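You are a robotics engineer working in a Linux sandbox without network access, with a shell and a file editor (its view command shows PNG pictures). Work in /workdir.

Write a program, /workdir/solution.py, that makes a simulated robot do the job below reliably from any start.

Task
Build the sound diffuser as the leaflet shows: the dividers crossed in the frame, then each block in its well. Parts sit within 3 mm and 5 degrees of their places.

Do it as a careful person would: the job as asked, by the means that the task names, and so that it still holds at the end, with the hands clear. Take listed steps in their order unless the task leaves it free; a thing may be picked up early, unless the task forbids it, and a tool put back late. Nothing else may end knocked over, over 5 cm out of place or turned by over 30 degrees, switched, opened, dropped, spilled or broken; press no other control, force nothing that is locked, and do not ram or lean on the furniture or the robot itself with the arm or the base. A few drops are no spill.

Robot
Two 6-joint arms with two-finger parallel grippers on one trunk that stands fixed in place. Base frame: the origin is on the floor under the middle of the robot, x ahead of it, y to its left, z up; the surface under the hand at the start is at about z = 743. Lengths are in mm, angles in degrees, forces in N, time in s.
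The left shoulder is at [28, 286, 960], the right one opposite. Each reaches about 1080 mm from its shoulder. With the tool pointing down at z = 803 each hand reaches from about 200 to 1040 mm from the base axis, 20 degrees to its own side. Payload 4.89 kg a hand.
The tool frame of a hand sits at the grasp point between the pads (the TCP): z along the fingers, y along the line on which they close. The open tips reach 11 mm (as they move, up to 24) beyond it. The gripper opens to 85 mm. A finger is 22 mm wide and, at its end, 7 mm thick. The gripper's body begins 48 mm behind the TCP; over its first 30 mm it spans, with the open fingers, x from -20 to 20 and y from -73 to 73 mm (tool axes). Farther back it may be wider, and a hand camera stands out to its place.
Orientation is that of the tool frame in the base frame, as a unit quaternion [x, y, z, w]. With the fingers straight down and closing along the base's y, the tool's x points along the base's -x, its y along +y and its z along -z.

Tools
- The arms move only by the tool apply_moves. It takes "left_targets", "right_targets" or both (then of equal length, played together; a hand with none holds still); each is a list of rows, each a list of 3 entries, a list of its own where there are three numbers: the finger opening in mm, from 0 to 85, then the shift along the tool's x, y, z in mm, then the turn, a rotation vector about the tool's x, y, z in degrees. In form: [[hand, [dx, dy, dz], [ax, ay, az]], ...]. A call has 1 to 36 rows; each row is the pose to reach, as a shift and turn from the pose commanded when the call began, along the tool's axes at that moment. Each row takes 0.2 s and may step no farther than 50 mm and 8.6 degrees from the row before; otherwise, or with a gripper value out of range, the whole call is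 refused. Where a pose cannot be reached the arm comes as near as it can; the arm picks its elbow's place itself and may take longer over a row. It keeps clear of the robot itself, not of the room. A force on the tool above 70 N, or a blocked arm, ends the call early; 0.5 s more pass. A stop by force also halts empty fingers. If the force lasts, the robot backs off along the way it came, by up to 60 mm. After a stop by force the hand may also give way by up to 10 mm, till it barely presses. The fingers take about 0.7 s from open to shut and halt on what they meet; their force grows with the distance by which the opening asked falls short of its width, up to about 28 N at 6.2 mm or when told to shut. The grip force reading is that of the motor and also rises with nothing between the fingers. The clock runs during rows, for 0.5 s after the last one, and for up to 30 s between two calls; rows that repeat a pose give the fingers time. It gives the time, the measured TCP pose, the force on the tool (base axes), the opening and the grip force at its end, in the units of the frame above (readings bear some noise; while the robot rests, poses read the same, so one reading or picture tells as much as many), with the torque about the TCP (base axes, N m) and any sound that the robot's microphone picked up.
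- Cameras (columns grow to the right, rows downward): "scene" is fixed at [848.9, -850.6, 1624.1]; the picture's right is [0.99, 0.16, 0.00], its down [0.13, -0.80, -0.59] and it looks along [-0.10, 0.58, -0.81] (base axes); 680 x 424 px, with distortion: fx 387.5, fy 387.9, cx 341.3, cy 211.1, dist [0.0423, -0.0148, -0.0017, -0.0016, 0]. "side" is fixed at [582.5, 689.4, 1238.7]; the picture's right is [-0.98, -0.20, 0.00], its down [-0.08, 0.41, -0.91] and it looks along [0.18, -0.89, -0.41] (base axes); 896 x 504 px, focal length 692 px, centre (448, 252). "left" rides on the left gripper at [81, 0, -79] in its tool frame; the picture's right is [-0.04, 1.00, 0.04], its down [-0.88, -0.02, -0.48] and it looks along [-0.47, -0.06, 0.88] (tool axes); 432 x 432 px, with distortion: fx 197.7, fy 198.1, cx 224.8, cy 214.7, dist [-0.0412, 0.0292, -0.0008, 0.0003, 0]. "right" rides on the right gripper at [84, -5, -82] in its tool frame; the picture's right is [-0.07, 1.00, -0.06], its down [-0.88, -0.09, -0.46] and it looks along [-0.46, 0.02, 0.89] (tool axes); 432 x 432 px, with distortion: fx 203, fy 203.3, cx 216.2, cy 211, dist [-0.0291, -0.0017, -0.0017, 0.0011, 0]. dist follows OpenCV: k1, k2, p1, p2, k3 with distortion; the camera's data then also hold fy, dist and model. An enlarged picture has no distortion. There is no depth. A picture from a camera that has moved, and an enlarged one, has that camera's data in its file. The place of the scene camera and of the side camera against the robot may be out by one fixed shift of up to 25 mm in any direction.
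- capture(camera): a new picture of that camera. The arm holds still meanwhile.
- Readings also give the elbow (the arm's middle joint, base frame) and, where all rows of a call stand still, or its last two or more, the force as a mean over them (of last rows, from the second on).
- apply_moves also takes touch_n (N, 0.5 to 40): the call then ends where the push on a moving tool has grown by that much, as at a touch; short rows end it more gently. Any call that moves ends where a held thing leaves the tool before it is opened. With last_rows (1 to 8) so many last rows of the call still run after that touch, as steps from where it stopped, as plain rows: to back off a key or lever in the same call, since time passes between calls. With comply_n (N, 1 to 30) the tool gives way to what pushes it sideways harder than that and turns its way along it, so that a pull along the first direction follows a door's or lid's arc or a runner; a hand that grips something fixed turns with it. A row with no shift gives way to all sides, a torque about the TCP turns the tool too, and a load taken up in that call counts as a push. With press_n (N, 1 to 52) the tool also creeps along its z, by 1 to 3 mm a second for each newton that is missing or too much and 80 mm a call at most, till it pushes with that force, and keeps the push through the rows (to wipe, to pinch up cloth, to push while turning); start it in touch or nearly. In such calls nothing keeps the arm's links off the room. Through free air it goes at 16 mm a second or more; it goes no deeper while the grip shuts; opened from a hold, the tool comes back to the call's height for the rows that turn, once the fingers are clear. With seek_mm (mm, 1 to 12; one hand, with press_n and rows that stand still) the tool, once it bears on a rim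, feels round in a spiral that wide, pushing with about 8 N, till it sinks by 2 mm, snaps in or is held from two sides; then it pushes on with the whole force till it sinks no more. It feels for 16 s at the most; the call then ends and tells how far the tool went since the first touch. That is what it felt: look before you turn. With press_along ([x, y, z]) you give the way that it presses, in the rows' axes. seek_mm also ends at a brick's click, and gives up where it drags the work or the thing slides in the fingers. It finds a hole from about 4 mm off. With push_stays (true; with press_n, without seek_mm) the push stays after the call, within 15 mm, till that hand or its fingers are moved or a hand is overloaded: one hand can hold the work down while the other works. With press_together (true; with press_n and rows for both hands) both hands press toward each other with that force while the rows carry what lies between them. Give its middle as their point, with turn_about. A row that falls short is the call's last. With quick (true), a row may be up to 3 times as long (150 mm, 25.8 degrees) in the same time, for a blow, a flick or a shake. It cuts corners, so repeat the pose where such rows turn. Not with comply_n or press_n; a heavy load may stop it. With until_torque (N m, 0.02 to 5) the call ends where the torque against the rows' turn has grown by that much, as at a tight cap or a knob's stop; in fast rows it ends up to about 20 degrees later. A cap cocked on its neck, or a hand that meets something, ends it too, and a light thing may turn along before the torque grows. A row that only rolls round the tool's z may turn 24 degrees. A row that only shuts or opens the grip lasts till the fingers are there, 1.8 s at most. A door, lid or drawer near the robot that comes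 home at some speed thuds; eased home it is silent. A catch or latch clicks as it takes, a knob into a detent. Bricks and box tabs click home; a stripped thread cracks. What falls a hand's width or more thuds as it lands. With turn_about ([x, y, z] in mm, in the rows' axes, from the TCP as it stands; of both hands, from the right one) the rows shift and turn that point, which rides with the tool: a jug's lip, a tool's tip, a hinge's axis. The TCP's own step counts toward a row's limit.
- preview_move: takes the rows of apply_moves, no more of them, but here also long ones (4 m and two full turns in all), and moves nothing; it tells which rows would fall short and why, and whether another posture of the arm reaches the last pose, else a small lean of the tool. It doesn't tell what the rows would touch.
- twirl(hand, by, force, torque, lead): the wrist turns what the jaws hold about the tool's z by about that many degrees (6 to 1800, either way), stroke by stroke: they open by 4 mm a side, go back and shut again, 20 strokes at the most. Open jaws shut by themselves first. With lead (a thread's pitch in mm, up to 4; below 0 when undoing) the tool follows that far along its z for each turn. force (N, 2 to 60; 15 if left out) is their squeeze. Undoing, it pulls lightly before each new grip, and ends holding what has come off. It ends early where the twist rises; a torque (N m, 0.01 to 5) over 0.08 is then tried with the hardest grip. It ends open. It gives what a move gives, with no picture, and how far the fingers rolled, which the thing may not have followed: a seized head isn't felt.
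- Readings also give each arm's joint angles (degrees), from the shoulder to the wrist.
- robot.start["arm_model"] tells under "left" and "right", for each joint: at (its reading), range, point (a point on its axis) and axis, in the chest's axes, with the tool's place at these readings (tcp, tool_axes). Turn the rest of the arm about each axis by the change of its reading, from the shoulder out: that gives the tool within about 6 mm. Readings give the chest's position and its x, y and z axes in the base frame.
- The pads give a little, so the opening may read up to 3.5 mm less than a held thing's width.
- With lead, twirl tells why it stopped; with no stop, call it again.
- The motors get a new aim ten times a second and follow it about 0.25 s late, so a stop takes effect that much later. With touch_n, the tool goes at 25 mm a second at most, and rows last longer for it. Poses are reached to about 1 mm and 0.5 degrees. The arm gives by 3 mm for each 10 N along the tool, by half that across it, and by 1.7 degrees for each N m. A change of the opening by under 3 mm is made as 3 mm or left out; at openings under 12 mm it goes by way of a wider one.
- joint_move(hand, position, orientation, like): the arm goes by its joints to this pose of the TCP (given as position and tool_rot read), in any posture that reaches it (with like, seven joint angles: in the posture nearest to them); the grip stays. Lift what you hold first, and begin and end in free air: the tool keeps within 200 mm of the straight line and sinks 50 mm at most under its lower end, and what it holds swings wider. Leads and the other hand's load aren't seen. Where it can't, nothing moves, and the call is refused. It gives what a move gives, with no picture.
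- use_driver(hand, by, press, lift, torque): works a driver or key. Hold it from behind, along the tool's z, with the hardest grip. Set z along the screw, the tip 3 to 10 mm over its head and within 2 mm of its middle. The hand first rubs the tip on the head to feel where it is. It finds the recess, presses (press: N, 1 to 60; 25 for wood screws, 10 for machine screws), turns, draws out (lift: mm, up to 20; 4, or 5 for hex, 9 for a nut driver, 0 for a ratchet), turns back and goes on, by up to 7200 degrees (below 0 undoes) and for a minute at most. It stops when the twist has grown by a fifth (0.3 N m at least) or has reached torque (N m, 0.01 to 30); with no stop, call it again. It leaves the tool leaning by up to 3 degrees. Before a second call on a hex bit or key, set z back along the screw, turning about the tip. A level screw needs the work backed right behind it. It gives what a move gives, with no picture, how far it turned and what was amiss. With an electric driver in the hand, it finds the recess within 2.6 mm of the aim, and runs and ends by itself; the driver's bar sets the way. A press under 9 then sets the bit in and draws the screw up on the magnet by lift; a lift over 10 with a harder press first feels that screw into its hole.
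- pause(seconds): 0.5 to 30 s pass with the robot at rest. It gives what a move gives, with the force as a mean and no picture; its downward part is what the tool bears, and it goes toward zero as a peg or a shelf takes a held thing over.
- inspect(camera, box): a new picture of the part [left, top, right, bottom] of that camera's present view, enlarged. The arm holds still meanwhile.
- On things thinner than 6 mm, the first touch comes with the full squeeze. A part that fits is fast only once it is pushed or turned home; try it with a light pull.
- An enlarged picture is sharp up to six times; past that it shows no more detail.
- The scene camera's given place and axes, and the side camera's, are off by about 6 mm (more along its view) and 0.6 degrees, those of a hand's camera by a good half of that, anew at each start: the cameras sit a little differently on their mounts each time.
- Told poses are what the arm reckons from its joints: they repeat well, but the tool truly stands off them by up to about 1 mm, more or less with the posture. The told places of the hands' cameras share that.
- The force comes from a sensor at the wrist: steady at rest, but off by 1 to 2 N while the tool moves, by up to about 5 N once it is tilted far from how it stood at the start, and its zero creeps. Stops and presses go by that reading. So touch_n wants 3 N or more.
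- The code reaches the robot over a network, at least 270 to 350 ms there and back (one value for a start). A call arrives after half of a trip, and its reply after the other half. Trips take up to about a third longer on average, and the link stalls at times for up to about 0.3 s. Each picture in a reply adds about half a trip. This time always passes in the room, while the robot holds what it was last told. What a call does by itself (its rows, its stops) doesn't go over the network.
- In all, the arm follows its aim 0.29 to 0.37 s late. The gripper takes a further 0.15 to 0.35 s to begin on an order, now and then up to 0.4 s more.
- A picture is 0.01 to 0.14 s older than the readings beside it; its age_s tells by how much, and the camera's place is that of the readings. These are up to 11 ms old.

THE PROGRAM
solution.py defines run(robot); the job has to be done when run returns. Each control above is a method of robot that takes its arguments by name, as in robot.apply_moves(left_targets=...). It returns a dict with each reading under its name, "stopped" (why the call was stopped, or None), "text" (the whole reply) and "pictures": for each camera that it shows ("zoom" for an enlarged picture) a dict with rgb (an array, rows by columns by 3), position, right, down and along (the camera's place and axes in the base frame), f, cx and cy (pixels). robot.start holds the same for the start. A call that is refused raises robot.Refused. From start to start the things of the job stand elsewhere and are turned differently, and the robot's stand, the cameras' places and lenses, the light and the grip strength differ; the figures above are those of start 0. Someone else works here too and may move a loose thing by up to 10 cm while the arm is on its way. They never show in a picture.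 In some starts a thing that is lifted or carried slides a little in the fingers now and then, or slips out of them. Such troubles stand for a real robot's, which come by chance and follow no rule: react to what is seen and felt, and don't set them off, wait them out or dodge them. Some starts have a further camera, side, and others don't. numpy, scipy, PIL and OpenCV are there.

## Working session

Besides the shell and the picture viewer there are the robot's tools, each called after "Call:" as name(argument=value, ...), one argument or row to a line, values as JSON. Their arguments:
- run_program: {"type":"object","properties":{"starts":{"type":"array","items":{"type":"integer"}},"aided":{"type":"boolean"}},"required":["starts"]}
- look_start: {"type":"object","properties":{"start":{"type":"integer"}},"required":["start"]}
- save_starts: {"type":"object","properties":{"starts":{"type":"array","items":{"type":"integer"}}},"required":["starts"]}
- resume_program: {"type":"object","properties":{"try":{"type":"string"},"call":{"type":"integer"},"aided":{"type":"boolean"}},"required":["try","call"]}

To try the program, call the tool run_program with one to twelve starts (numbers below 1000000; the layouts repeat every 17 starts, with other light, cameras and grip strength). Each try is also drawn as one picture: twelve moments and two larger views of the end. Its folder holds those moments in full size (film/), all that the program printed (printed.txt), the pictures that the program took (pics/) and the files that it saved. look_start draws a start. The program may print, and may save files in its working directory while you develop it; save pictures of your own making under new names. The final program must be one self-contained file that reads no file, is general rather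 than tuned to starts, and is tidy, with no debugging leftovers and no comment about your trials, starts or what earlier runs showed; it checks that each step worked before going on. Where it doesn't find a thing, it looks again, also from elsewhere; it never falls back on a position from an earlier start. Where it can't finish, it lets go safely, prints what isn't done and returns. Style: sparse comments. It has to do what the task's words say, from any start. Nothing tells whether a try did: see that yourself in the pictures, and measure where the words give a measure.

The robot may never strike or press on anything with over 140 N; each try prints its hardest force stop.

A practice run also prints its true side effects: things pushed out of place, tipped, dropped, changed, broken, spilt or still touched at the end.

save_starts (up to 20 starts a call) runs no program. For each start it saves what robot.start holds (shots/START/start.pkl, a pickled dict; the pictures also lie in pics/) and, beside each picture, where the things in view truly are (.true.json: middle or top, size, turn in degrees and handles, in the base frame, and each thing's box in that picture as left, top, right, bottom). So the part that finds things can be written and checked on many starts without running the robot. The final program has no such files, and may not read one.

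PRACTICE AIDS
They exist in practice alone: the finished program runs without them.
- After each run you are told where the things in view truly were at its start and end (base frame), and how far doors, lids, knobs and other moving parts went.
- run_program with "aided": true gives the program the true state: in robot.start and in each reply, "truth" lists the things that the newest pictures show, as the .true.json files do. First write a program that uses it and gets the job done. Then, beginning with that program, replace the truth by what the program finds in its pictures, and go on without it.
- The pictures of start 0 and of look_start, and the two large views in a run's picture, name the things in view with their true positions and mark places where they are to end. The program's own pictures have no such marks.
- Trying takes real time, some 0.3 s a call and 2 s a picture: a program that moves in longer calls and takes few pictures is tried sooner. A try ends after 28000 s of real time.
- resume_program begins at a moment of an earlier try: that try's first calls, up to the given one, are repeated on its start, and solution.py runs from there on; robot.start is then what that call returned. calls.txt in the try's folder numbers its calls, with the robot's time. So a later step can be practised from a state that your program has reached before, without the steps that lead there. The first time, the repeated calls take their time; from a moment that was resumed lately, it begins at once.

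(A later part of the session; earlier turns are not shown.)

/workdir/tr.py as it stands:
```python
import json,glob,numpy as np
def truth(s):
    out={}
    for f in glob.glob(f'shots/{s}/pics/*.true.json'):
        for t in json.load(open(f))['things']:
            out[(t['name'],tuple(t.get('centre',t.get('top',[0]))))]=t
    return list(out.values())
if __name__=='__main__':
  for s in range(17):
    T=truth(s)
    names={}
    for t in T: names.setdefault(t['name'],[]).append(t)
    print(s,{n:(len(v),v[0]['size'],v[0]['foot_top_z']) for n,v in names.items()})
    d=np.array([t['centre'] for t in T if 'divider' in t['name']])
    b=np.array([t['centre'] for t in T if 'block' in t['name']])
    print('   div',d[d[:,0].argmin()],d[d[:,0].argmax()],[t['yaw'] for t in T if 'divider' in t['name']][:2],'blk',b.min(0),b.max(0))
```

```bash
cd /workdir && cat src/60_plan.py src/65_watch.py
```

```text
# ---------------------------------------------------------------- grasps

class Grasp:
    """The tool's pose on a part. A divider beyond reach is taken with a lean, which tips it as the fingers shut."""

    def __init__(self, cost, on_part, width, opening, lean=0.0):
        self.cost, self.on_part, self.width, self.opening, self.lean = cost, on_part, width, opening, lean
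        self.hold, self.leaning = inv(on_part), turn(X, lean) @ on_part

    def tool(self, part):
        return part.T @ self.leaning


def pinch(x, z, tilt, width):
    """A tool pose that closes along y with the middle of the finger tips at (x, 0, z); the camera is toward -x."""
    return pose((x, 0, z)) @ turn(Y, -tilt) @ DOWN @ pose(-Z * tip_reach(width))


def likes(kind):
    """The turns that leave a part looking the same."""
    if kind in DIVIDERS:
        return [np.eye(4), turn(Z, 180)]
    return [turn(X, flip) @ turn(Z, spin) for flip in (0, 180) for spin in (0, 90, 180, 270)]


def face_grasps(part, leans=(0,), flip=0):
    """Grasps on a divider's faces."""
    scale = part.half[2] / 15
    for like, x, tilt, lean in product(likes(part.kind), (-0.5, -1.5, 0.5), range(-40, 41, 10), leans):
        sine, tipped = np.sin(np.radians(tilt)), abs(np.sin(np.radians(lean)))
        for extra, low, opening in ((0, 15 * scale, 16), (5, 15 * scale, 11), (25, 7, 11))[:1 if lean else 3]:
            depth = low - 10 * abs(sine) - 8 * tipped
            if depth > 6.5:
                cost = extra + 0.8 * abs(tilt) + 5 * abs(lean) + 20 * (lean != 0) + 15 * (x != -0.5)
                on_part = like @ turn(X, flip) @ pinch(x * PITCH * scale + 6 * sine, part.half[2] - depth, tilt, 5)
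                yield Grasp(cost, on_part, 2 * part.half[1], opening + 28 * tipped, lean)


def edge_grasps(part):
    """Grasps across the width of a divider that lies."""
    width, faces = 2 * part.half[2], [like @ turn(X, side) for like in likes(part.kind) for side in (90, -90)]
    for face, x, tilt, low in product(faces, (-25, 25, -70, 70), span(30, 10), (10, 7, 4.7)):
        depth = low * part.half[1] / 2.5 - 11 * abs(np.sin(np.radians(tilt)))
        cost = 20 + 0.4 * abs(x) + 2 * abs(tilt) - 2 * low
        for extra, room in ((0, 14), (10, 6)):
            yield Grasp(cost + extra, face @ pinch(x, part.half[1] - depth, tilt, width), width, width + room)


def block_grasps(part):
    """Grasps near a block's end, on two faces or, failing that, on two edges."""
    tilts = (0, 5, 10, 15, 20, 25, 30, 37, 44, 51, 58, 65)
    for like, tilt, sign, low in product(likes(part.kind), tilts, (1, -1), (32, 23, 20, 17.5, 15.5)):
        sine = np.sin(np.radians(sign * tilt))
        depth = low - 11 * abs(sine)
        cost = tilt + 0.7 * (32 - low) + 3 * (sign < 0)
        for extra, spin, room in ((0, 0, 14), (45, 0, 7), (100, 45, 12)) if tilt or sign > 0 else ():
            width = 2 * part.half[1] / np.cos(np.radians(spin))
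            for more, x in ((0, 0.6 * depth * sine), (25, 0), (50, -8))[:1 if sine < 0.4 else 2 if spin else 3]:
                on_part = like @ turn(Z, spin) @ pinch(x, part.half[2] - depth, sign * tilt, width)
                yield Grasp(cost + extra + more, on_part, width, width + room)


def side_grasps(part):
    """Grasps on the middle of a block that lies, across it or from end to end."""
    for side, (spin, half), tilt, depth in product(range(0, 360, 90), zip((0, 180, 90, 270), part.half[[1, 1, 2, 2]]),
                                                   span(45, 15), (22, 12)):
        if half < 40:
            x = 8 * np.sin(np.radians(tilt))
            on_part = turn(Z, side) @ turn(Y, 90) @ turn(Z, spin) @ pinch(x, part.half[0] - depth, tilt, 2 * half)
            yield Grasp(170 + abs(tilt) - depth, on_part, 2 * half, min(2 * half + 10, 85))


@lru_cache(None)
def all_grasps(part):
    if part.kind in BLOCKS:
        found = [*block_grasps(part), *side_grasps(part)]
    else:
        found = [*face_grasps(part, span(36, 3)), *face_grasps(part, span(36, 12), 180), *edge_grasps(part)]
    return sorted(found, key=lambda grasp: grasp.cost)


def grasps(part):
    """The grasps that come from above, best first."""
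    return (grasp for grasp in all_grasps(part) if grasp.tool(part)[2, 2] < -0.3)


class Planner(Cell):
    """Chooses arms, grasps and places."""

    def seats(self, kind):
        """The places of the parts of one kind."""
        s, frame = self.scale, self.frame @ self.facing
        z = (SIZES[kind][2] / 2 - WALL) * s
        if kind == "lower":
            return [frame @ pose((k * PITCH * s, 0, z)) @ turn(Z, 90) for k in (1, 0, -1)]
        if kind == "upper":
            return [frame @ pose((0, k * PITCH * s, z)) for k in (0, -1, 1)]
        return [frame @ pose(((i - 1.5) * PITCH * s, (j - 1.5) * PITCH * s, z))
                for (i, j), wanted in sorted(self.plan.items(), reverse=True) if wanted == kind]

    def open_seats(self, kind):
        taken = [part.seat for part in self.parts if part.seat is not None]
        return [T for T in self.seats(kind) if not any(np.allclose(T, other) for other in taken)]

    def strain(self, arm, T):
        """A cost for postures near the arm's limits or far from the present one."""
        q, now = arm.joints(T, 0.01), arm.joints(arm.T, 0.001)
        roll = np.degrees(abs(q[5]))
        swing = 0 if now is None else np.degrees(abs(q[5] - now[5]))
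        return 0.6 * max(0, 24 - np.degrees(q[2])) + 0.02 * (roll + swing) + 0.15 * max(0, roll - 130)

    def approach(self, arm, part, grasp, obstacles, margin=1.0):
        """The pose, well off the part, from which the open fingers get to the grasp; None if they cannot."""
        T = grasp.tool(part)
        if arm.joints(T, 0.3 + 0.7 * margin) is None or arm.joints(pose(20 * Z) @ T, 0.1 + 0.5 * margin) is None:
            return None
        least = 0.8 + 2.2 * margin if part.kind in BLOCKS else 0.7 * margin - 0.5 * (grasp.width > 20)
        if self.room(arm, T, obstacles, grasp.opening, 0.1) < least:
            return None
        nearest = carry(grasp.hold, CORNERS * part.half)[:, 2].min() if part.kind in BLOCKS else 5
        distance = min(tip_reach(grasp.opening) - nearest, 45) + 22
        for way in (-T[:3, 2], unit(Z - T[2, 1] * T[:3, 1])):
            before = pose(distance * way) @ T
            stops = [(u, between(T, before, u)) for u in (0.33, 0.67, 1)] + [(1, self.hover(arm, before))]
            if all(self.room(arm, stop, obstacles, grasp.opening, 0.3) > least + (1 + 3 * margin) * u * u
                   for u, stop in stops):
                return before
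        return None

    def hover(self, arm, T):
        """The pose lifted above all that stands on the table, if the arm reaches there."""
        high = self.raised(arm, T, self.table + 150)
        return T if high is None else high

    def rise(self, part, place):
        """How far above a place a part is clear of all that stands in the frame."""
        tops = [p.T[2, 3] + p.half[2] for p in self.parts if p.seat is not None and norm((p.T - place)[:2, 3]) < 90]
        return max(tops + [self.frame[2, 3]]) - (place[2, 3] - part.half[2]) + 14

    def seating(self, arm, part, hold, seats, obstacles, margin=1.0):
        """The best way (cost, seat, pose of the part) to seat a part that is held so, or None."""
        on_part, width = inv(hold), part.width(hold)
        if abs(hold[1, :2]).max() < 0.97 or abs(hold[2, 2]) < np.cos(np.radians(40 - 8 * margin)):
            return None
        if part.kind in DIVIDERS:
            ends = carry(hold, np.array([[1, 0, 1], [-1, 0, 1]]) * part.half)
            end = ends[ends[:, 0].argmax()]
            q = carry(inv(arm.camera), end)
            if hold[2, 2] > 0 or abs(q[1]) > (1.0 - 0.06 * margin) * q[2] or norm(end) < 55:
                return None
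        options = []
        for rank, seat in enumerate(seats):
            up = pose(Z * self.rise(part, seat))
            for like in likes(part.kind):
                T = seat @ like @ on_part
                if T[2, 2] < 0 and all(arm.joints(each, 1.5 + 2 * margin) is not None for each in (T, up @ T)):
                    options.append((self.strain(arm, T) + 3 * rank, seat, seat @ like, T, up @ T))
        for cost, seat, place, T, high in sorted(options, key=lambda option: option[0]):
            if all(self.room(arm, between(T, high, u), obstacles, width + 9) > 0.5 + 1.5 * margin + 2 * u
                   for u in (0, 0.5, 1)):
                return cost, seat, place
        return None

    @cached_property
    def meeting_places(self):
        spots = product(self.frame[0, 3] - np.array([210, 120]), (0,), self.table + np.array([180, 280]))
        return [pose(p) @ turn(Z, yaw) @ turn(Y, pitch) @ turn(X, roll)
                for p, yaw, roll, pitch in product(spots, range(0, 360, 30), span(90, 45), (0, -20, 20))]

    def meeting(self, giver, part, hold, seats):
        """Where and how (pose of the part, grasp) the other hand can take a divider over, or None."""
        taker = self.other(giver)
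        still, around = self.obstacles(taker, [giver, part]), self.obstacles(giver, [taker, part])
        opening = part.width(hold) + 20
        giving = giver.hand_boxes(inv(hold), opening)
        for grasp in sorted(face_grasps(part), key=lambda each: each.cost):
            poses = (grasp.on_part, grasp.on_part @ pose(-45 * Z), inv(hold) @ pose(45 * Z) @ hold @ grasp.on_part)
            if grasp.opening < 16 or min(clearance(taker.hand_boxes(T, 30), giving) for T in poses) < 12:
                continue
            if seats and self.seating(taker, part, grasp.hold, seats, still, 1.3) is None:
                continue
            options = []
            for T in self.meeting_places:
                a = giver.joints(T @ inv(hold), 20)
                b = None if a is None else taker.joints(T @ grasp.on_part, 20)
                if b is not None:
                    options.append((sum(abs(q[3:]) ** 2 @ (1, 1.5, 0.15) for q in (a, b)) + T[2, 3] / 500, T))
            for _, T in sorted(options, key=lambda option: option[0])[:60]:
                first = giver.boxes(T @ inv(hold), opening)
                if clearance(join([first, put(T, part.block)]), around) > 25 and all(
                        self.room(taker, T @ each, still, 30) > 25 and self.room(taker, T @ each, first, 30) > 11
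                        and clearance(taker.link_boxes(taker.joints(T @ each)), first) > 25 for each in poses):
                    return T, grasp
        awkward = abs(hold[1, 1]) < 0.7 or hold[2, 2] > 0
        return self.meeting(giver, part, hold, []) if seats and awkward else None

    def spare_place(self, arm, part, hold, avoid=join([])):
        """A free place on the table where the held part can be put for a new grip, or None."""
        builder = self.nearest_arms(self.frame[:, 3])[0]
        obstacles = self.obstacles(arm, [self.other(arm), part])
        things, on_part, spots = join([obstacles[1:], avoid]), inv(hold), []
        for x, y in product(range(-300, 200, 30), range(-540, 541, 30)):
            p = carry(self.ground, np.array([x, y, 0]))
            free = clearance(box(p, part.half[[0, 0, 2]]), things, 70)
            if free > 25 and max(abs(x), abs(y)) > 150 and min(norm((p - a.base)[:2]) for a in self.arms) > 420:
                far = sum(max(0, norm((p - a.base)[:2]) - 850) for a in (arm, builder))
                brink = max(0, part.half[0] - x - 280) + max(0, part.half[0] + abs(y) - 520)
                spots.append((norm(p - part.T[:3, 3]) + norm(p - self.frame[:3, 3]) - 8 * free + 5 * (far + brink), p))
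        faces = [turn(X, angle) for angle in (0, 180, 90, -90)] + [turn(Y, angle) for angle in (90, -90)]
        face = next(T for T in faces if (T @ on_part)[2, 2] < -0.3)
        rests = [turn(Z, yaw) @ pose(Z * (abs(face[2, :3]) @ part.half)) @ face for yaw in range(0, 360, 20)]
        for _, p in sorted(spots, key=lambda spot: spot[0])[:60]:
            places = [pose(p) @ T for T in rests if arm.joints(pose(p) @ T @ on_part, 8) is not None]
            for T in sorted(places, key=lambda T: abs(arm.joints(T @ on_part)[3:]) @ (0.3, 1, 0.15))[:6]:
                tool, opening = T @ on_part, part.width(hold) + 14
                stops = ((tool, 1), (pose(8 * Z) @ tool, 8), (tool @ pose(-60 * Z), 8))
                if all(self.room(arm, stop, obstacles, opening) > least for stop, least in stops):
                    return T
        return None

    def choose(self, parts, seats, ignore=(), margin=1.0):
        """The best (part, arm, grasp) for one of the seats, directly or by way of a new grip, or None."""
        best, best_cost = None, np.inf
        for part in parts:
            for arm in self.arms:
                obstacles = self.obstacles(arm, [self.other(arm), part, *ignore])
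                base = 0.01 * norm(arm.T[:3, 3] - part.T[:3, 3]) + 12 * part.failures
                detours = []
                for grasp in grasps(part):
                    if base + grasp.cost >= best_cost:
                        break
                    if self.approach(arm, part, grasp, obstacles, margin) is None:
                        continue
                    T = grasp.tool(part)
                    failed = sum(each is arm and norm(untwist(inv(T) @ tried)) < 30 for each, tried in part.attempts)
                    cost = base + grasp.cost + self.strain(arm, T) + 25 * failed ** 2
                    way = self.seating(arm, part, grasp.hold, seats, obstacles) if cost < best_cost else None
                    if way is not None and cost + way[0] < best_cost:
                        best, best_cost = (part, arm, grasp), cost + way[0]
                    detours.append((cost + 70, grasp))
                    if cost > detours[0][0]:
                        break
                for cost, grasp in sorted(detours, key=lambda detour: detour[0])[:30]:
                    if cost < best_cost and self.can_regrip(arm, part, grasp, seats):
                        best, best_cost = (part, arm, grasp), cost
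        return best

    def dragging(self, part, seats):
        """How (arm, tool pose on the part, shift) a part can be slid to where it can be grasped, or None."""
        up = abs(part.T[2, :3]).argmax()
        top = part.T[:3, 3] + Z * part.half[up] / abs(part.T[2, up])
        angles = heading(part.T[:, part.half.argmax()]) + np.arange(0, 360, 15)
        for distance, arm in product((50, 100, 160, 230), self.nearest_arms(top)):
            obstacles, out = self.obstacles(arm, [self.other(arm), part]), heading(arm.outward(top))
            tools = [pose(top + 11 * np.sin(np.radians(tilt)) * Z) @ turn(Z, out + yaw) @ turn(Y, -tilt) @ turn(Z, spin)
                     @ pinch(0, 0, 0, 0) for tilt, yaw, spin in product(range(0, 61, 15), (0, 30, -30), (0, 90, -90))]
            for way in (distance * turn(Z, angle)[:3, 0] for angle in angles):
                steps = [pose(u * way + 3 * Z) for u in np.linspace(0, 1, distance // 20 + 1)]
                moved = Part(part.kind, pose(way) @ part.T, self.scale)
                if (abs(inv(self.ground) @ moved.T)[:2, 3] > TABLE_TOP[:, 1] - 80).any() or any(
                        clearance(put(step @ part.T, part.block), obstacles) < -1 for step in steps[1:]):
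                    continue
                steps += [pose(30 * Z), pose(way + 30 * Z)]
                free = (T for T in tools if all(self.room(arm, step @ T, obstacles, 0) > 2 for step in steps))
                for T in islice(free, 1):
                    if self.choose([moved], seats, [part], 2.0) is not None:
                        return arm, T, way
        return None

    def can_regrip(self, arm, part, grasp, seats):
        if part.kind in DIVIDERS and seats:
            return self.meeting(arm, part, grasp.hold, seats) is not None
        return self.spare_place(arm, part, grasp.hold) is not None


# ---------------------------------------------------------------- keeping track

class Tracker(Planner):
    """Keeps what is known of the parts true to what the cameras show."""

    def check_grip(self, arm):
        part = arm.part
        part.T = arm.T @ arm.hold
        if arm.gap < max(part.width(arm.hold) - 6, 0.8):
            part.lose()
            raise Trouble(f"a {part.kind} part slipped from the fingers")

    def see_hold(self, arm, more=()):
        """Measures how the part sits in the fingers, in this hand's picture and in any more views."""
        part = arm.part
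        self.check_grip(arm)
        for margin in (20, 45, 20):
            points = carry(arm.hold, part.shape.points)
            if part.kind in DIVIDERS and abs(arm.hold[1, 1]) > 0.7:
                points = points[points[:, 0] > -1]
            views = [arm.look(carry(arm.T, points), margin), *more]
            T, share = fit_held(part, arm.T, arm.hold, views, self.screens(part))
            note(" hold%d %.2f" % (len(views), share), untwist(inv(arm.T @ PADS) @ T @ inv(arm.hold) @ PADS), "gap", arm.gap)  #dbg
            slide = norm(corners(put(T, part.block)) - corners(put(arm.T @ arm.hold, part.block)), axis=1).max()
            if share > 0.35:
                arm.hold = inv(arm.T) @ T
            part.T = arm.T @ arm.hold
            if share > 0.75 or share > 0.5 and slide < 5:
                return

    def view_past(self, arm, points, margin):
        """A picture of the points, in which the other arm may stand."""
        view, other = arm.look(points, margin), self.other(arm)
        view.fingers = join([view.fingers, put(np.eye(4), other.bulk(other.T), 2.5)])
        return view

    def see_frame(self, arm, points=np.zeros((0, 3))):
        """A view of the frame (if it is made out), and the small shift that lays the known frame on the one shown."""
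        view = self.view_past(arm, np.vstack([carry(self.frame, CORNERS * (OUTER, OUTER, 0) * self.scale), points]), 6)
        others = join(put(p.T, p.block, 1.5) for p in self.parts if p.T is not None)
        T, share = fit_edges(frame_shape(self.scale), self.frame, [view], others, (1, 1, 0.7, 0.05, 0.05, 0.2),
                             (3, 2, 1.2, 0.7, 0.4))
        note(" frame %s %.2f" % (arm.name, share), untwist(inv(self.frame) @ T))  #dbg
        return ([view], T @ inv(self.frame)) if share > 0.5 else ([], np.eye(4))

    def watch(self, arm, points, shift):
        """What the other hand sees of points at the frame, in this arm's terms: a list of no or one view."""
        views, theirs = self.see_frame(self.other(arm), points)
        for view in views:
            view.T = shift @ inv(theirs) @ view.T
        return views

    def audit(self, views):
        """Loose parts that the views ought to show, but do not, become lost. False if there are such."""
        gone = []
        for part in self.parts:
            if part.loose:
                others = self.screens(part)
                clear = [view for view in views if view.density(part.T[:3, 3]) > 0.6
                         and len(view.visible(part.shape, part.T, others)) > 0.3 * len(part.shape.points)]
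                if clear:
                    T, rating = settle(part, part.T, clear, others)
                    SC.append((part.kind, len(clear), clear[0].density(part.T[:3, 3]), rating, untwist(inv(part.T) @ T)))  #dbg
                    if rating < 0.43:
                        note("audit", part.kind, part.T[:3, 3], len(clear), rating)  #dbg
                        gone.append(part)
                    elif len(clear) > 2 and rating > 0.6:
                        part.T = T
        for part in gone:
            part.lose()
        return not gone

    def locate(self, part, views, p):
        """The pose near p at which the views show the part best, and its rating."""
        others, fits = self.screens(), [(None, 0.0)]
        resting = [each for each in self.parts if each.resting]
        known = join([self.fixtures(), *(each.boxes for each in resting)])
        solid = join([known[:1], others[len(self.leaflet):]])

        def attempts():
            yield [fit_seated(part, T, views, others) for T in self.open_seats(part.kind)]
            feet = (0, RACK_BASE * self.scale) if part.kind in DIVIDERS else (0,)
            rests = [pose(Z * (part.half[2] + foot)) for foot in feet] + [pose(Z * part.half[1]) @ turn(X, 90)]
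            poses = [T for rest in rests for T in seek(part, self.ground, rest, views, others, self.around(p, 230), 2)]
            if part.kind in DIVIDERS:
                poses += [T @ turn(X, 180) for T in poses]
            yield [self.sight(part, T, views) for T in poses]
            things = [(frame_shape(self.scale), self.frame)] + [(each.shape, each.T) for each in resting]
            masks = [unexplained(view, part.kind, things, others, self.leaflet) for view in views]
            lines = space_lines(views, masks, self.table, 2 * part.half.max() + 8, known)
            COLS[:] = lines  #dbg
            yield [fit_tumbled(part, T, views, others) for T in seek_tumbled(part, lines, solid, 8)] if lines else []

        for found in attempts():
            note(" locate", *["%.2f%s%s" % (s, "" if has_colour(part, T, views, others) else "c", "" if clearance(put(T, part.block), solid) > -3 else "x") for T, s in found])  #dbg
            for T, rating in found:
                boxes = put(T, part.block)
                rests = clearance(boxes, solid) > -3 and clearance(boxes, known) < 15 or self.seat_under(part, T)
                if rests and has_colour(part, T, views, others):
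                    fits.append((T, rating))
            if max(rating for _, rating in fits) > 0.8:
                break
        return max(fits, key=lambda fit: fit[1])

    def seat_under(self, part, T):
        """The open seat (with the part's pose in it) that a part at T is in or partly in, or None."""
        for seat, like in product(self.open_seats(part.kind), likes(part.kind)):
            if (abs(corners(put(T, part.block)) - corners(put(seat @ like, part.block))) < (3.5, 3.5, 12)).all():
                return seat, seat @ like
        return None

    def search(self, part):
        """Looks for a lost part, first where it last was and then farther off. Gives it up if it is nowhere."""
        middle = carry(inv(self.ground), part.last[:3, 3]) * (1, 1, 0)
        grid = sorted(product((-240, 0, 240), range(-480, 481, 240), (0,)), key=lambda spot: norm(spot - middle))
        spots = [middle, middle, *(middle + 150 * turn(Z, angle)[:3, 0] for angle in range(0, 360, 72)), *grid]
        best, best_rating = None, 0.0
        for k, spot in enumerate(spots):
            p = carry(self.ground, spot + 25 * Z)
            for radius in (170, 40 + part.half.max()):
                views = self.circle(p, radius, 25.0 * (k == 1), 5)
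                if len(views) < 2:
                    break
                self.audit(views)
                T, rating = self.locate(part, views, p)
                note("search", part.kind, k, radius, len(views), rating, None if T is None else untwist(T))  #dbg
                if rating > best_rating:
                    best, best_rating = T, rating
                if not 0.4 < rating < 0.75:
                    break
                p = T[:3, 3]
            if best_rating > (0.68 if k == 0 else 0.62 if k < len(spots) - 1 else 0.5):
                part.seat, part.T = self.seat_under(part, best) or (None, best)
                return
        self.parts.remove(part)
```

```bash
cd /workdir && cat src/70_job.py; cat dev/wrap.py dev/drop2.py dev/sum.sh
```

```text
# ---------------------------------------------------------------- the job

MOST_STEPS, MOST_FAILURES = 150, 8


class Job(Tracker):
    def __init__(self, robot):
        super().__init__(robot)
        self.current, self.reviewed = None, set()

    def pick(self, part, arm, grasp):
        """Takes the part up. False if it, or something near it, turned out to stand elsewhere."""
        self.current = part
        before = self.approach(arm, part, grasp, self.obstacles(arm, [self.other(arm), part]), 0.2)
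        part.attempts.append((arm, grasp.tool(part)))
        self.travel(arm, self.hover(arm, before), max(grasp.opening, 40))
        near = part.T[:3, 3] + CORNERS * (200, 200, 0)
        if not self.audit([self.view_past(each, near, 0) for each in self.arms]):
            return False
        self.travel(arm, before)
        T, rating = settle(part, part.T, [arm.look(corners(part.boxes), 25)], self.screens(part), 4.5)
        note("pick", part.kind, arm.name, part.T[:3, 3], "share %.2f" % rating, "moved", untwist(inv(part.T) @ T), "lean", grasp.lean, "cost", grasp.cost)  #dbg
        if rating < 0.5 - 0.1 * part.failures:
            part.lose()
            raise Trouble(f"a {part.kind} part is not where it was")
        if rating > 0.5:
            part.T = T
        goal, before = grasp.tool(part), self.approach(arm, part, grasp, self.obstacles(arm, [part]), 0.0)
        if before is None:
            raise Trouble(f"there is no room to grasp a {part.kind} part")
        arm.play([between(arm.aim, before, u) for u in (0.3, 0.7, 1)] + [between(before, goal, 0.2)], grasp.opening)
        arm.follow([goal], 8, settle=1, touch_n=8)
        note(" down", untwist(inv(goal) @ arm.T), arm.reading("wrist_force"), arm.reading("joint angles"))  #dbg
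        if norm(arm.T[:3, 3] - goal[:3, 3]) < 3.5:
            arm.grip(0)
            arm.rest()
        note(" shut", arm.gap, arm.reading("gripper_force"), arm.reading("wrist_force"), arm.reading("moment"), untwist(inv(goal) @ arm.T))  #dbg
        if arm.opening or not max(grasp.width - 4.5, 0.8) < arm.gap < grasp.width + 3 + 0.3 * abs(grasp.lean):
            arm.grip(grasp.opening)
            arm.follow([before], 10)
            part.lose()
            raise Trouble(f"the fingers did not close on a {part.kind} part")
        arm.part, arm.hold, part.holder, part.attempts = part, grasp.hold, arm, []
        high = self.raised(arm, goal, goal[2, 3] + 42)
        arm.follow([pose(20 * Z) @ goal] + ([] if high is None else [high]), 5 if grasp.lean else 14)
        note(" lifted", arm.gap, arm.reading("wrist_force"), arm.reading("moment"))  #dbg
        self.check_grip(arm)
        return True

    def height_left(self, arm, place, shift):
        """How far the held part's highest corner is still above its place."""
        self.check_grip(arm)
        self.see_hold(arm, self.watch(arm, corners(arm.part.boxes), shift))
        note("  off", untwist(inv(shift @ place) @ arm.part.T), arm.reading("wrist_force"))  #dbg
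        return (corners(arm.part.boxes) - corners(put(shift @ place, arm.part.block)))[:, 2].max()

    def wiggle(self, arm, radius):
        """Circles under a light push so that a part which stands on an edge drops in."""
        middle, a = pose(-1.0 * Z) @ arm.aim, np.radians(np.arange(0, 720, 45))
        sizes = radius * np.linspace(0.5, 1, len(a))
        arm.play([pose(r * np.array([np.cos(b), np.sin(b), 0])) @ middle for b, r in zip(a, sizes)] + [middle] * 2)

    def insert(self, arm, seat, place):
        """Lines the held part up by sight, then lowers it by feel, trying anew a little aside where it is held up."""
        part, depth = arm.part, WALL * self.scale
        clear = self.rise(part, seat)
        self.travel(arm, pose(Z * clear) @ place @ inv(arm.hold))

        def tool(height, aside=np.zeros(3)):
            return shift @ pose(Z * height) @ place @ pose(aside) @ inv(arm.hold)

        def fits():
            return self.room(arm, tool(0), self.obstacles(arm), part.width(arm.hold) + 6, 0.1) > -1.5

        for heights in ((clear, depth + 7), (depth + 3.5,)):
            self.check_grip(arm)
            shift = self.see_frame(arm)[1]
            self.height_left(arm, place, shift)
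            if fits():
                arm.follow([tool(h) for h in heights], 14, settle=2)
                arm.trim()
        aside, nudges = np.zeros(3), 0
        for peck in range(1, 17):
            self.check_grip(arm)
            if peck > 15 or not fits():
                arm.shift(Z * (clear - (part.T - place)[2, 3]), 6)
                raise Trouble(f"a {part.kind} part does not go into its place")
            above = pose(Z * (arm.aim - tool(0))[2, 3]) @ tool(0, aside)
            arm.follow([above, tool(-1, aside)], 2.5, settle=2, touch_n=5)
            left = self.height_left(arm, place, shift)
            if left > 9 and peck % 3 == 0:
                self.wiggle(arm, 2.0)
                arm.follow([tool(-1, aside)], 2.5, settle=2, touch_n=8)
                left = self.height_left(arm, place, shift)
            if left > (1.8 if peck == 1 else 9):
                note(" BLOCKED", peck, left)  #dbg
                aside = min(0.4 + 0.08 * peck, 1.3) * turn(Z, 90 + 137.5 * peck)[:3, 0] * (left > 9)
            else:
                along = (inv(shift @ place) @ part.T)[0, 3]
                if part.kind != "lower" or abs(along) < 0.22 + 0.04 * nudges or peck > 12:
                    break
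                aside, nudges = aside - X * along / (1.5 + 0.5 * nudges), nudges + 1
            arm.follow([pose(3 * Z) @ arm.aim, tool(left + 3, aside)], 10, settle=1)
        self.release(arm, 9)
        part.T, part.seat = place, seat
        arm.shift(Z * 40)
        self.review(arm, [part])

    def release(self, arm, extra):
        part = arm.part
        arm.grip(part.width(arm.hold) + extra)
        part.T, part.holder, arm.part = arm.T @ arm.hold, None, None

    def press(self, arm, spot):
        """Pushes down on a spot with the shut fingers."""
        obstacles, out = self.obstacles(arm, [self.other(arm)]), heading(arm.outward(spot))
        for tilt, yaw in product((0, 10, 20, 30), (45, -45, 135, -135, 0, 90, -90)):
            spin = heading(self.frame[:, 0]) - out + yaw
            T = pose(spot) @ turn(Z, out) @ turn(Y, -tilt) @ turn(Z, spin) @ pinch(0, 0, 0, 0)
            if all(self.room(arm, pose(height * Z) @ T, obstacles, 0) > height / 4 for height in (8, 30)):
                self.travel(arm, pose(30 * Z) @ T, 0)
                arm.follow([pose(15 * Z) @ T], 10, settle=3)
                arm.follow([pose(-6 * Z) @ T], 2, settle=2, touch_n=18)
                note(" pressed", arm.reading("wrist_force"), (arm.T - T)[2, 3])  #dbg
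                arm.follow([pose(30 * Z) @ T], 20)
                arm.grip(30)
                return

    def review(self, arm, parts):
        """Sees that the parts sit in their places, and presses home what stands proud. Any others become lost."""
        for attempt in range(4):
            points = corners(join(part.boxes for part in parts))
            views, shift = self.see_frame(arm, points)
            views += self.watch(arm, points, shift)
            proud = []
            for part in parts:
                place, others = shift @ part.T, self.screens(part)
                if sum(len(view.visible(part.shape, place, others)) for view in views) > 30:
                    T, rating = fit_seated(part, place, views, others)
                    note(" placed %s %.2f" % (part.kind, rating), untwist(inv(place) @ T))  #dbg
                    rises = (corners(put(T, part.block)) - corners(put(place, part.block)))[:, 2]
                    if rating < 0.35 or attempt == 3 and rises.mean() > 2.8:
                        part.lose()
                        raise Trouble(f"a {part.kind} part does not sit in its place")
                    if rises.max() > 1.8 and attempt < 3:
                        end = 0.74 * part.half[0] * CORNERS[rises.argmax(), 0]
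                        xs = (end, -end) if part.kind in DIVIDERS else (0,)
                        proud.append((part, [carry(place, x * X) + part.half[2] * Z for x in xs]))
            for _, spots in proud:
                for spot in spots:
                    self.press(arm, spot)
            parts = [part for part, _ in proud]
            if not parts:
                return

    def hand_over(self, giver, place, grasp):
        taker, part = self.other(giver), giver.part
        self.travel(giver, place @ inv(giver.hold))
        self.see_hold(giver)
        self.travel(taker, part.T @ grasp.on_part @ pose(-45 * Z), 30, alone=False)
        self.check_grip(giver)
        views = [self.view_past(taker, corners(part.boxes), 20)]
        T, share = fit_edges(part.shape, part.T, views, join([]), (2, 2, 0.5, 0.2, 0.5, 0.5), (3, 2, 1, 0.5))
        note(" taker sees %.2f" % share, untwist(inv(part.T) @ T))  #dbg
        before = taker.aim
        stopped = taker.follow([(T if share > 0.4 else part.T) @ grasp.on_part], 8, settle=1, touch_n=8)
        if not stopped:
            taker.grip(0)
            taker.rest()
        note(" taken", stopped, taker.gap, taker.reading("wrist_force"), untwist(inv(T @ grasp.on_part) @ taker.T))  #dbg
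        if not 0.8 < taker.gap < grasp.width + 4:
            taker.grip(30)
            taker.follow([before], 15)
            raise Trouble("the other hand did not get hold of the divider")
        self.release(giver, 20)
        taker.part, taker.hold, part.holder = part, grasp.hold, taker
        giver.shift(-45 * giver.T[:3, 2])
        self.park(giver)

    def put_aside(self, arm, avoid=join([])):
        """Puts the held part on a free spot of the table or, if there is none, straight down."""
        part = arm.part
        place = self.spare_place(arm, part, arm.hold, avoid) if part.failures < MOST_FAILURES + 3 else None
        if place is not None:
            self.travel(arm, pose(25 * Z) @ place @ inv(arm.hold))
            self.see_hold(arm)
            arm.follow([pose(height * Z) @ place @ inv(arm.hold) for height in (20, 6)], 14)
        self.set_down(arm)
        if place is None:
            part.lose()
        else:
            part.T = place

    def set_down(self, arm):
        """Lowers the held part till it bears, and lets go."""
        self.check_grip(arm)
        height = corners(arm.part.boxes)[:, 2].min() - self.table
        arm.shift(-Z * (height + 1.5), 2, settle=1, touch_n=4)
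        note(" set down", arm.reading("wrist_force"), height)  #dbg
        self.check_grip(arm)
        self.release(arm, 14)
        arm.shift(-60 * arm.T[:3, 2])

    def deliver(self, arm):
        """Seats the held part, or passes it on for a better grip."""
        part = self.current = arm.part
        self.see_hold(arm)
        seats = self.open_seats(part.kind) if part in self.waiting() else []
        way = self.seating(arm, part, arm.hold, seats, self.obstacles(arm, [self.other(arm)]), 0.0)
        if way is not None:
            return self.insert(arm, *way[1:])
        part.failures += 0.5
        meeting = self.meeting(arm, part, arm.hold, seats) if seats and part.kind in DIVIDERS else None
        return self.put_aside(arm) if meeting is None else self.hand_over(arm, *meeting)

    def waiting(self):
        """The parts that could go in now, in the leaflet's order."""
        kinds = [kind for kind in DIVIDERS if self.open_seats(kind)][:1] or BLOCKS
        left = [p for p in self.parts if p.seat is None and p.failures < MOST_FAILURES]
        return [p for kind in kinds for p in left if p.kind == kind]

    def drag(self, part, seats):
        """Slides a lying part, under the shut finger tips, to where it can be grasped. False if there is no way."""
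        found = self.dragging(part, seats) if abs(part.T[2, 2]) < 0.97 else None
        if found is None:
            return False
        arm, T, way = found
        self.travel(arm, pose(30 * Z) @ T, 0)
        arm.follow([pose(8 * Z) @ T], 10, settle=3)
        arm.follow([pose(-5 * Z) @ T], 1, settle=2, touch_n=5)
        arm.shift(way - Z, 8)
        note(" dragged", part.kind, way, arm.reading("wrist_force"), (arm.T - T)[2, 3])  #dbg
        part.lose()
        arm.shift(30 * Z)
        self.withdraw(arm)
        return True

    def clear(self, part, seats):
        """Puts a neighbour that is in the way of the part aside. False if there is none."""
        others = [(clearance(part.boxes, p.boxes, 130), p) for p in self.parts if p.loose and p is not part]
        avoid = put(part.T, part.block, 110)
        for distance, other in sorted(others, key=lambda each: each[0]):
            in_the_way = distance < 25 or distance < 130 and self.choose([part], seats, [other])
            choice = in_the_way and self.choose([other], [])
            if choice and self.spare_place(choice[1], other, choice[2].hold, avoid) is not None:
                note("clearing", other.kind, distance)  #dbg
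                if self.pick(*choice):
                    self.see_hold(choice[1])
                    self.put_aside(choice[1], avoid)
                return True
        return False

    def fetch(self, parts):
        """Takes one of the parts up, a fallen one first, or makes room for that. False if nothing helps."""
        seats = self.open_seats(parts[0].kind)
        fallen = [p for p in parts if abs(p.T[2, 2]) < 0.97 or abs(inv(self.frame) @ p.T)[:2, 3].max() < OUTER + 20]
        choice = (self.choose(fallen, seats) or self.choose([p for p in parts if p not in fallen], seats)
                  or self.choose(parts, seats, margin=0.25))
        if choice is not None:
            self.pick(*choice)
            return True
        for part in parts:
            self.current = part
            if self.drag(part, seats) or self.clear(part, seats):
                part.failures += 0.5
                return True
        return False

    def withdraw(self, arm):
        """Lifts a hand straight out from among the things."""
        high = self.raised(arm, arm.aim, self.table + 175)
        if high is not None and high[2, 3] > arm.aim[2, 3] + 1:
            arm.follow([high], 20, settle=1)
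            arm.trim()

    def step(self):
        """Does the next thing. False once nothing more can be done."""
        for arm in self.arms:
            if arm.part is not None:
                self.deliver(arm)
                return True
        for part in self.parts:
            if part.T is None:
                self.search(part)
                return True
        unseen = [p for p in self.parts if p.seat is not None and p not in self.reviewed]
        if unseen and not self.open_seats(unseen[0].kind):
            self.reviewed.update(unseen)
            arm = self.nearest_arms(self.frame[:, 3])[0]
            goal = self.viewpoint(arm, self.frame[:3, 3], (280, 320, 360), (0, 10, 20, 30), (0,))
            if goal is not None:
                self.travel(arm, goal, 85)
                group = DIVIDERS if unseen[0].kind in DIVIDERS else BLOCKS
                self.review(arm, [p for p in self.parts if p.seat is not None and p.kind in group])
            return True
        return any(self.fetch(list(parts)) for _, parts in groupby(self.waiting(), lambda part: part.kind))

    def build(self):
        self.survey()
        for _ in range(MOST_STEPS):
            try:
                if not self.step():
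                    return
            except Trouble as trouble:
                note("TROUBLE", trouble)  #dbg
                print(f"{trouble}; trying again")
                if self.current is not None:
                    self.current.failures += 1
                for arm in self.arms:
                    arm.rest()
                    self.withdraw(arm)

    def finish(self):
        """Lets go of anything still held and takes both hands clear."""
        for action in (self.put_aside, self.set_down):
            for arm in self.arms:
                with suppress(Trouble):
                    if arm.part is not None:
                        action(arm)
        for action, arm in product((self.withdraw, self.park), self.arms):
            with suppress(Trouble):
                action(arm)

    def report(self):
        for kind in SIZES:
            left = NUMBERS[kind] - sum(part.kind == kind and part.seat is not None for part in self.parts)
            if left:
                print(f"Not done: {left} {kind} {'divider' if kind in DIVIDERS else 'block'}(s) not in place.")


def run(robot):
    job = Job(robot)
    JOB.append(job)  #dbg
    try:
        job.build()
    except Trouble as trouble:
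        note("TROUBLE", trouble)  #dbg
        print(f"Stopped: {trouble}.")
    finally:
        job.finish()
        job.report()


import pickle as _pk, time as _tm, traceback as _tb
np.set_printoptions(precision=2, suppress=True, linewidth=200)
JOB, LOG, NOTES, STATE, CALLS = [], [], [], {}, [0]
def note(*a):
    NOTES.append("%6.1f c%d p%d " % (STATE.get("t", 0), CALLS[0], len(LOG) - 1) + " ".join(str(round(x, 2)) if isinstance(x, float) else str(x) for x in a))
def snap(c):
    return dict(frame=c.frame, scale=c.scale, leaflet=c.leaflet, rack=c.rack, plan=c.plan, surveyed=c.surveyed,
                parts=[(p.kind, p.T, p.seat, p.holder and p.holder.name) for p in c.parts],
                arms=[dict(mount=a.mount, mount_error=a.mount_error, neutral=a.neutral, hold=a.hold, opening=a.opening) for a in c.arms])
class Wrap:
    def __init__(s, r):
        s.r, s.start, s.Refused = r, r.start, r.Refused
        s.keep(r.start)
    def keep(s, r):
        STATE.update({k: v for k, v in r.items() if k not in ("pictures", "arm_model", "scene", "left", "right", "side", "zoom")})
        extra = {k: v for k, v in r.items() if not k.startswith(("left", "right", "chest")) and k not in ("pictures", "arm_model", "scene", "side", "zoom", "text", "t", "truth") and v is not None}
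        extra.update({k: v for k, v in r.items() if k.startswith(("left ", "right ")) and "joints allow" not in k})
        if extra: note("  !!", str(extra)[:260])
        return r
    def __getattr__(s, n):
        def call(**k):
            CALLS[0] += 1
            return s.keep(getattr(s.r, n)(**k))
        return call
    def inspect(s, camera, box):
        CALLS[0] += 1
        r = s.r.inspect(camera=camera, box=box); p = dict(r["pictures"]["zoom"])
        p["enc"] = cv2.imencode(".jpg", p.pop("rgb"), [cv2.IMWRITE_JPEG_QUALITY, 97, cv2.IMWRITE_JPEG_SAMPLING_FACTOR, cv2.IMWRITE_JPEG_SAMPLING_FACTOR_444])[1]
        p.update(cam=camera, tag="%.0f" % STATE["t"], call=CALLS[0], state=dict(STATE), truth=r.get("truth"), job=snap(JOB[0])); LOG.append(p)
        return r
_run = run
_print = print
def print(*a):
    if "trying again" not in str(a[0]): _print(*a)
def run(robot):
    try:
        _run(Wrap(robot))
    except Exception:
        note(_tb.format_exc()); print(_tb.format_exc()[-350:])
    finally:
        open("notes.txt", "w").write("\n".join(NOTES) + "\n")
        _pk.dump(LOG, open("log.pkl", "wb"))
        st = {k: v for k, v in robot.start.items() if k not in ("scene", "left", "right", "side")}
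        st["pictures"] = {k: v for k, v in st["pictures"].items() if k in ("left", "right")}
        _pk.dump(dict(snap(JOB[0]), start=st, sc=SC), open("cell.pkl", "wb"))
        print("cpu %.0f" % _tm.process_time(), "seated", sum(p.seat is not None for p in JOB[0].parts))

_play, RNG, DROPS = Arm.play, [], [0]
def play(self, poses, opening=None, **options):
    poses = list(poses)
    if not RNG: RNG.append(np.random.default_rng(int(abs(self.robot.start["left_position"][0]) * 10) + SEED))
    r = RNG[0]
    if "truth" in self.robot.start and self.part is not None and opening is None and "touch_n" not in options and len(poses) > 5 and norm((poses[-1] - poses[0])[:2, 3]) > 80 \
            and self.part.failures < 1 and DROPS[0] < MAXDROP and r.random() < PDROP[self.part.kind in BLOCKS]:
        k = int(r.integers(2, len(poses) - 1)); DROPS[0] += 1
        _play(self, poses[:k], opening, **options)
        note("DROP", self.part.kind, untwist(self.T @ self.hold), "height", corners(put(self.T @ self.hold, self.part.block))[:, 2].min() - JOB[0].table)
        _play(self, [between(self.aim, poses[k], u) for u in (0.25, 0.5, 0.75, 1)], self.gap + 10)
        _play(self, [self.aim] * 3, 0); self.rest()
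        return "the held thing left the tool"
    return _play(self, poses, opening, **options)
Arm.play = play
SEED, MAXDROP, PDROP = 2, 5, (0.14, 0.2)

PDROP = (0.25, 0.3)
_fetch, DRAGGED = Job.fetch, []
def fetch(self, parts):
    for p in parts:
        if "truth" in self.robot.start and abs(p.T[2, 2]) < 0.97 and p not in DRAGGED:
            DRAGGED.append(p); note("FORCED DRAG", p.kind, untwist(p.T))
            if self.drag(p, self.open_seats(p.kind)): return True
    return _fetch(self, parts)
Job.fetch = fetch
#!/bin/bash
# sum.sh RUN N : compact trouble log
grep -E "DROP|TROUBLE|search|audit|clearing|pressed|taken|set down|Error|drag|DRAG|leant|out of reach|far off" runs/$1/notes.txt | grep -v -E "left the tool|None$" | sed -E 's/^ *([0-9]+)\.[0-9] c[0-9]+/\1/; s/\.[0-9]+ +/ /3g; s/ +/ /g' | awk '{k=$0; sub(/^[0-9]+ p[0-9]+/,"",k); if(k==last){n++} else {if(n)print "   x"n+1; n=0; print substr($0,1,110)}; last=k} END {if(n)print "   x"n+1}' | tail -${2:-30}
```

```bash
cd /workdir && grep -h "would meet" runs/*/notes.txt | sed -E 's/.*would meet/would meet/; s/;.*//' | sort | uniq -c; grep -l "would meet" runs/*/notes.txt; ls runs/015_start3; grep -n -B3 -A3 -m1 "would meet" runs/015_start{0,3,9}/notes.txt | cut -c1-260; head -c 1500 runs/015_start3/calls.txt; sed -n '470,482p' runs/015_start3/calls.txt | cut -c1-300; cat dev/off.py
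```

```text
      7 would meet the other arm
    238 would meet the robot's body
runs/012_start7/notes.txt
runs/014_start6/notes.txt
runs/015_start0/notes.txt
runs/015_start3/notes.txt
runs/015_start9/notes.txt
calls.txt
cell.pkl
film
film.png
log.pkl
notes.txt
pics
printed.txt
solution.py
runs/015_start0/notes.txt-399-1389.3 c720 p291  locate 0.29cx 0.17c 0.80 0.27cx
runs/015_start0/notes.txt-400-1389.3 c720 p291 search medium 0 170 5 0.8 [ 580.25 -435.78  765.85   57.69   84.85   84.85]
runs/015_start0/notes.txt-401-1399.4 c725 p294 pick medium right [ 580.25 -435.78  765.85] share 0.88 moved [ 0.   -0.33 -0.22 -0.    0.02  0.  ] lean 0.0 cost 30.0
runs/015_start0/notes.txt:402:1404.0 c727 p294   !! {'right hand out of reach, approached as far as the arm can': "row 5 (row 5: the arm would meet the robot's body; short by 4.0 mm and 0.0 degrees)"}
runs/015_start0/notes.txt-403-1404.0 c727 p294  down [15.35 -0.05 -9.01  0.01  0.19 -0.24] [ 1.7 -2.9  1.6] [-45.   52.8   0.  147.8 235.3  37.2 130.8]
runs/015_start0/notes.txt-404-1404.0 c727 p294  shut 59.3 0.0 [ 1.7 -2.9  1.6] [0.2  0.3  0.42] [15.35 -0.05 -9.01  0.01  0.19 -0.24]
runs/015_start0/notes.txt-405-1407.7 c729 p294 TROUBLE the fingers did not close on a medium part
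--
runs/015_start3/notes.txt-282- 839.0 c463 p210 FORCED DRAG short [ 419.18 -346.32  761.09   89.7    -8.55   -8.55]
runs/015_start3/notes.txt-283- 854.1 c466 p210   !! {'stopped': "stopped in row 12 (right hand): the force on the tool changed by as much as was asked; the commanded pose now lies on the row's line, as far along as the tool got", 'stopped in row 12 (right hand
runs/015_start3/notes.txt-284- 856.7 c467 p210  dragged short [ -9.45 -49.1    0.  ] [-0.1  0.2 -0.4] -1.59
runs/015_start3/notes.txt:285: 877.0 c476 p213   !! {'right hand out of reach, approached as far as the arm can': "row 18 (row 18: the arm would meet the robot's body; short by 11.0 mm and 10.0 degrees)"}
runs/015_start3/notes.txt-286- 877.0 c476 p213 TROUBLE the right arm was stopped on its way: out of reach
runs/015_start3/notes.txt-287- 880.9 c479 p213   !! {'right hand out of reach, approached as far as the arm can': "row 1 (row 1: the arm would meet the robot's body; short by 9.0 mm and 0.0 degrees)"}
runs/015_start3/notes.txt-288- 882.3 c480 p213   !! {'right hand out of reach, approached as far as the arm can': "row 1 (row 1: the arm would meet the robot's body; short by 22.0 mm and 0.0 degrees)"}
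--
runs/015_start9/notes.txt-82- 343.3 c171 p69  lifted 30.9 [ 0.2 -0.7 -0.6] [ 0.09  0.03 -0.02]
runs/015_start9/notes.txt-83- 343.3 c172 p70  hold1 0.96 [-0.04  0.23 -0.08 -0.   -0.29  0.1 ] gap 30.9
runs/015_start9/notes.txt-84- 347.3 c174 p71  hold1 0.98 [-0.04  0.02  0.14 -0.    0.07 -0.01] gap 30.9
runs/015_start9/notes.txt:85: 352.1 c175 p71   !! {'left hand out of reach, approached as far as the arm can': 'row 15 (row 15: the arm would meet the other arm; short by 8.0 mm and 0.0 degrees)'}
runs/015_start9/notes.txt-86- 352.1 c175 p71 TROUBLE the left arm was stopped on its way: out of reach
runs/015_start9/notes.txt-87- 354.8 c178 p72  hold1 0.96 [-0.03  0.01  0.09 -0.    0.01 -0.02] gap 30.9
runs/015_start9/notes.txt-88- 362.1 c181 p73  hold1 0.97 [-0.01  0.02  0.02 -0.   -0.01 -0.01] gap 30.9
1 0.2 s inspect
2 5.1 s apply_moves
3 8.7 s apply_moves
4 9.1 s inspect
5 10.7 s pause
6 14.4 s apply_moves
7 14.8 s inspect
8 16.3 s pause
9 19.9 s apply_moves
10 20.2 s inspect
11 21.8 s pause
12 26.6 s apply_moves
13 26.9 s inspect
14 28.5 s pause
15 34.7 s apply_moves
16 35.1 s inspect
17 36.7 s pause
18 40.7 s apply_moves
19 41.1 s inspect
20 44.3 s apply_moves
21 44.7 s inspect
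22 48.0 s apply_moves
23 48.3 s inspect
24 52.0 s apply_moves
25 52.3 s inspect
26 56.0 s apply_moves
27 61.4 s apply_moves
28 61.7 s inspect
29 63.3 s pause
30 66.8 s apply_moves
31 67.2 s inspect
32 68.8 s pause
33 72.2 s apply_moves
34 72.5 s inspect
35 74.1 s pause
36 78.4 s apply_moves
37 78.8 s inspect
38 80.3 s pause
39 86.6 s apply_moves
40 87.0 s inspect
41 88.6 s pause
42 93.1 s apply_moves
43 93.4 s inspect
44 96.7 s apply_moves
45 97.0 s inspect
46 99.7 s apply_moves
47 100.0 s inspect
48 103.7 s apply_moves
49 104.0 s inspect
50 108.9 s apply_moves
51 112.6 s apply_moves
52 113.0 s inspect
53 113.7 s inspect
54 131.5 s apply_moves
55 131.9 s inspect
56 132.5 s inspect
57 135.0 s apply_moves
58 135.3 s inspect
59 138.0 s apply_moves
60 140.7 s apply_moves
61 142.7 s apply_moves
62 144.1 s pause
63 146.1 s apply_moves
64 146.4 s inspect
65 150.0 s apply_moves
66 150.3 s inspect
67 150.9 s inspect
68 151.5 s inspect
69 153.6 s apply_moves
70 153.9 s inspect
71 154.5 s inspect
72 155.1 s inspect
73 157.0 s apply_moves
74 161.8 s apply_moves
75 162.2 s inspect
76 162.8 s inspect
77 165.1 470 864.0 s apply_moves
471 864.4 s inspect
472 867.8 s apply_moves
473 868.2 s inspect
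474 871.6 s apply_moves
475 872.0 s inspect
476 877.0 s apply_moves
477 878.4 s pause
478 879.7 s pause
479 880.9 s apply_moves
480 882.3 s apply_moves
481 883.7 s pause
482 885.1 s pause
import pickle,glob,sys,time
sys.path.insert(0,'/workdir')
_src=''.join(open(f).read() for f in sorted(glob.glob('/workdir/src/*.py')));open('/workdir/v/all.py','w').write(_src)
exec(compile(_src,'/workdir/v/all.py','exec'))
np.set_printoptions(precision=2,suppress=True,linewidth=170)
from tr import truth
note=print
class Run:
    """Offline replay of a logged run: .view(i), .job(i)."""
    def __init__(s,name):
        s.d=sorted(glob.glob(f'/workdir/runs/{name}'))[-1];s.C=pickle.load(open(s.d+'/cell.pkl','rb'));s.L=pickle.load(open(s.d+'/log.pkl','rb'))
    def job(s,i=None):
        class R: start=s.C['start']
        c=Job(R);J=s.C if i is None else s.L[i]['job']
        for k in('frame','scale','leaflet','rack','plan','surveyed'): setattr(c,k,J[k])
        for a,d in zip(c.arms,J['arms']): a.__dict__.update(d);a.read(s.L[-1 if i is None else i]['state'])
        for k,T,seat,h in J['parts']:
            p=Part(k,T,c.scale);p.seat=seat;c.parts.append(p)
            if h: p.holder=c.arms[h=='right'];p.holder.part=p
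        if i is not None: a=c.arms[s.L[i]['cam']=='right'];a.T=camera_pose(s.L[i])@inv(a.mount)
        for a in c.arms: a.aim=a.T
        return c
    def view(s,i):
        p=dict(s.L[i]);a=s.C['arms'][p['cam']=='right'];p['rgb']=cv2.imdecode(p['enc'],1)
        return View(p,a['mount_error'],put(camera_pose(p)@inv(a['mount']),gripper_boxes(int(np.clip(p['state'][p['cam']+'_finger_gap']+1,0,85)))),a['neutral'])
def over(v,items=(),sc=1.,label='',gamma=1.):
    im=cv2.resize(np.uint8(255*(v.rgb[...,::-1]/255)**gamma),None,fx=sc,fy=sc,interpolation=cv2.INTER_CUBIC if sc>1 else cv2.INTER_AREA)
    for (sh,T,oth),col in zip(items,[(0,0,255),(0,255,0),(255,0,255)]*9):
        for u,w in (v.project(carry(T,sh.points[v.visible(sh,T,oth)]))+.5)*sc-.5: cv2.circle(im,(int(u*8),int(w*8)),7,col,-1,16,3)
    cv2.putText(im,str(label),(4,14),0,0.5,(0,255,255),1);return im
def tile(ims,nc,out='/workdir/v/a.png'):
    ims=list(ims)
    while len(ims)%nc: ims.append(ims[0]*0)
    cv2.imwrite(out,np.vstack([np.hstack(ims[i:i+nc]) for i in range(0,len(ims),nc)]))
```

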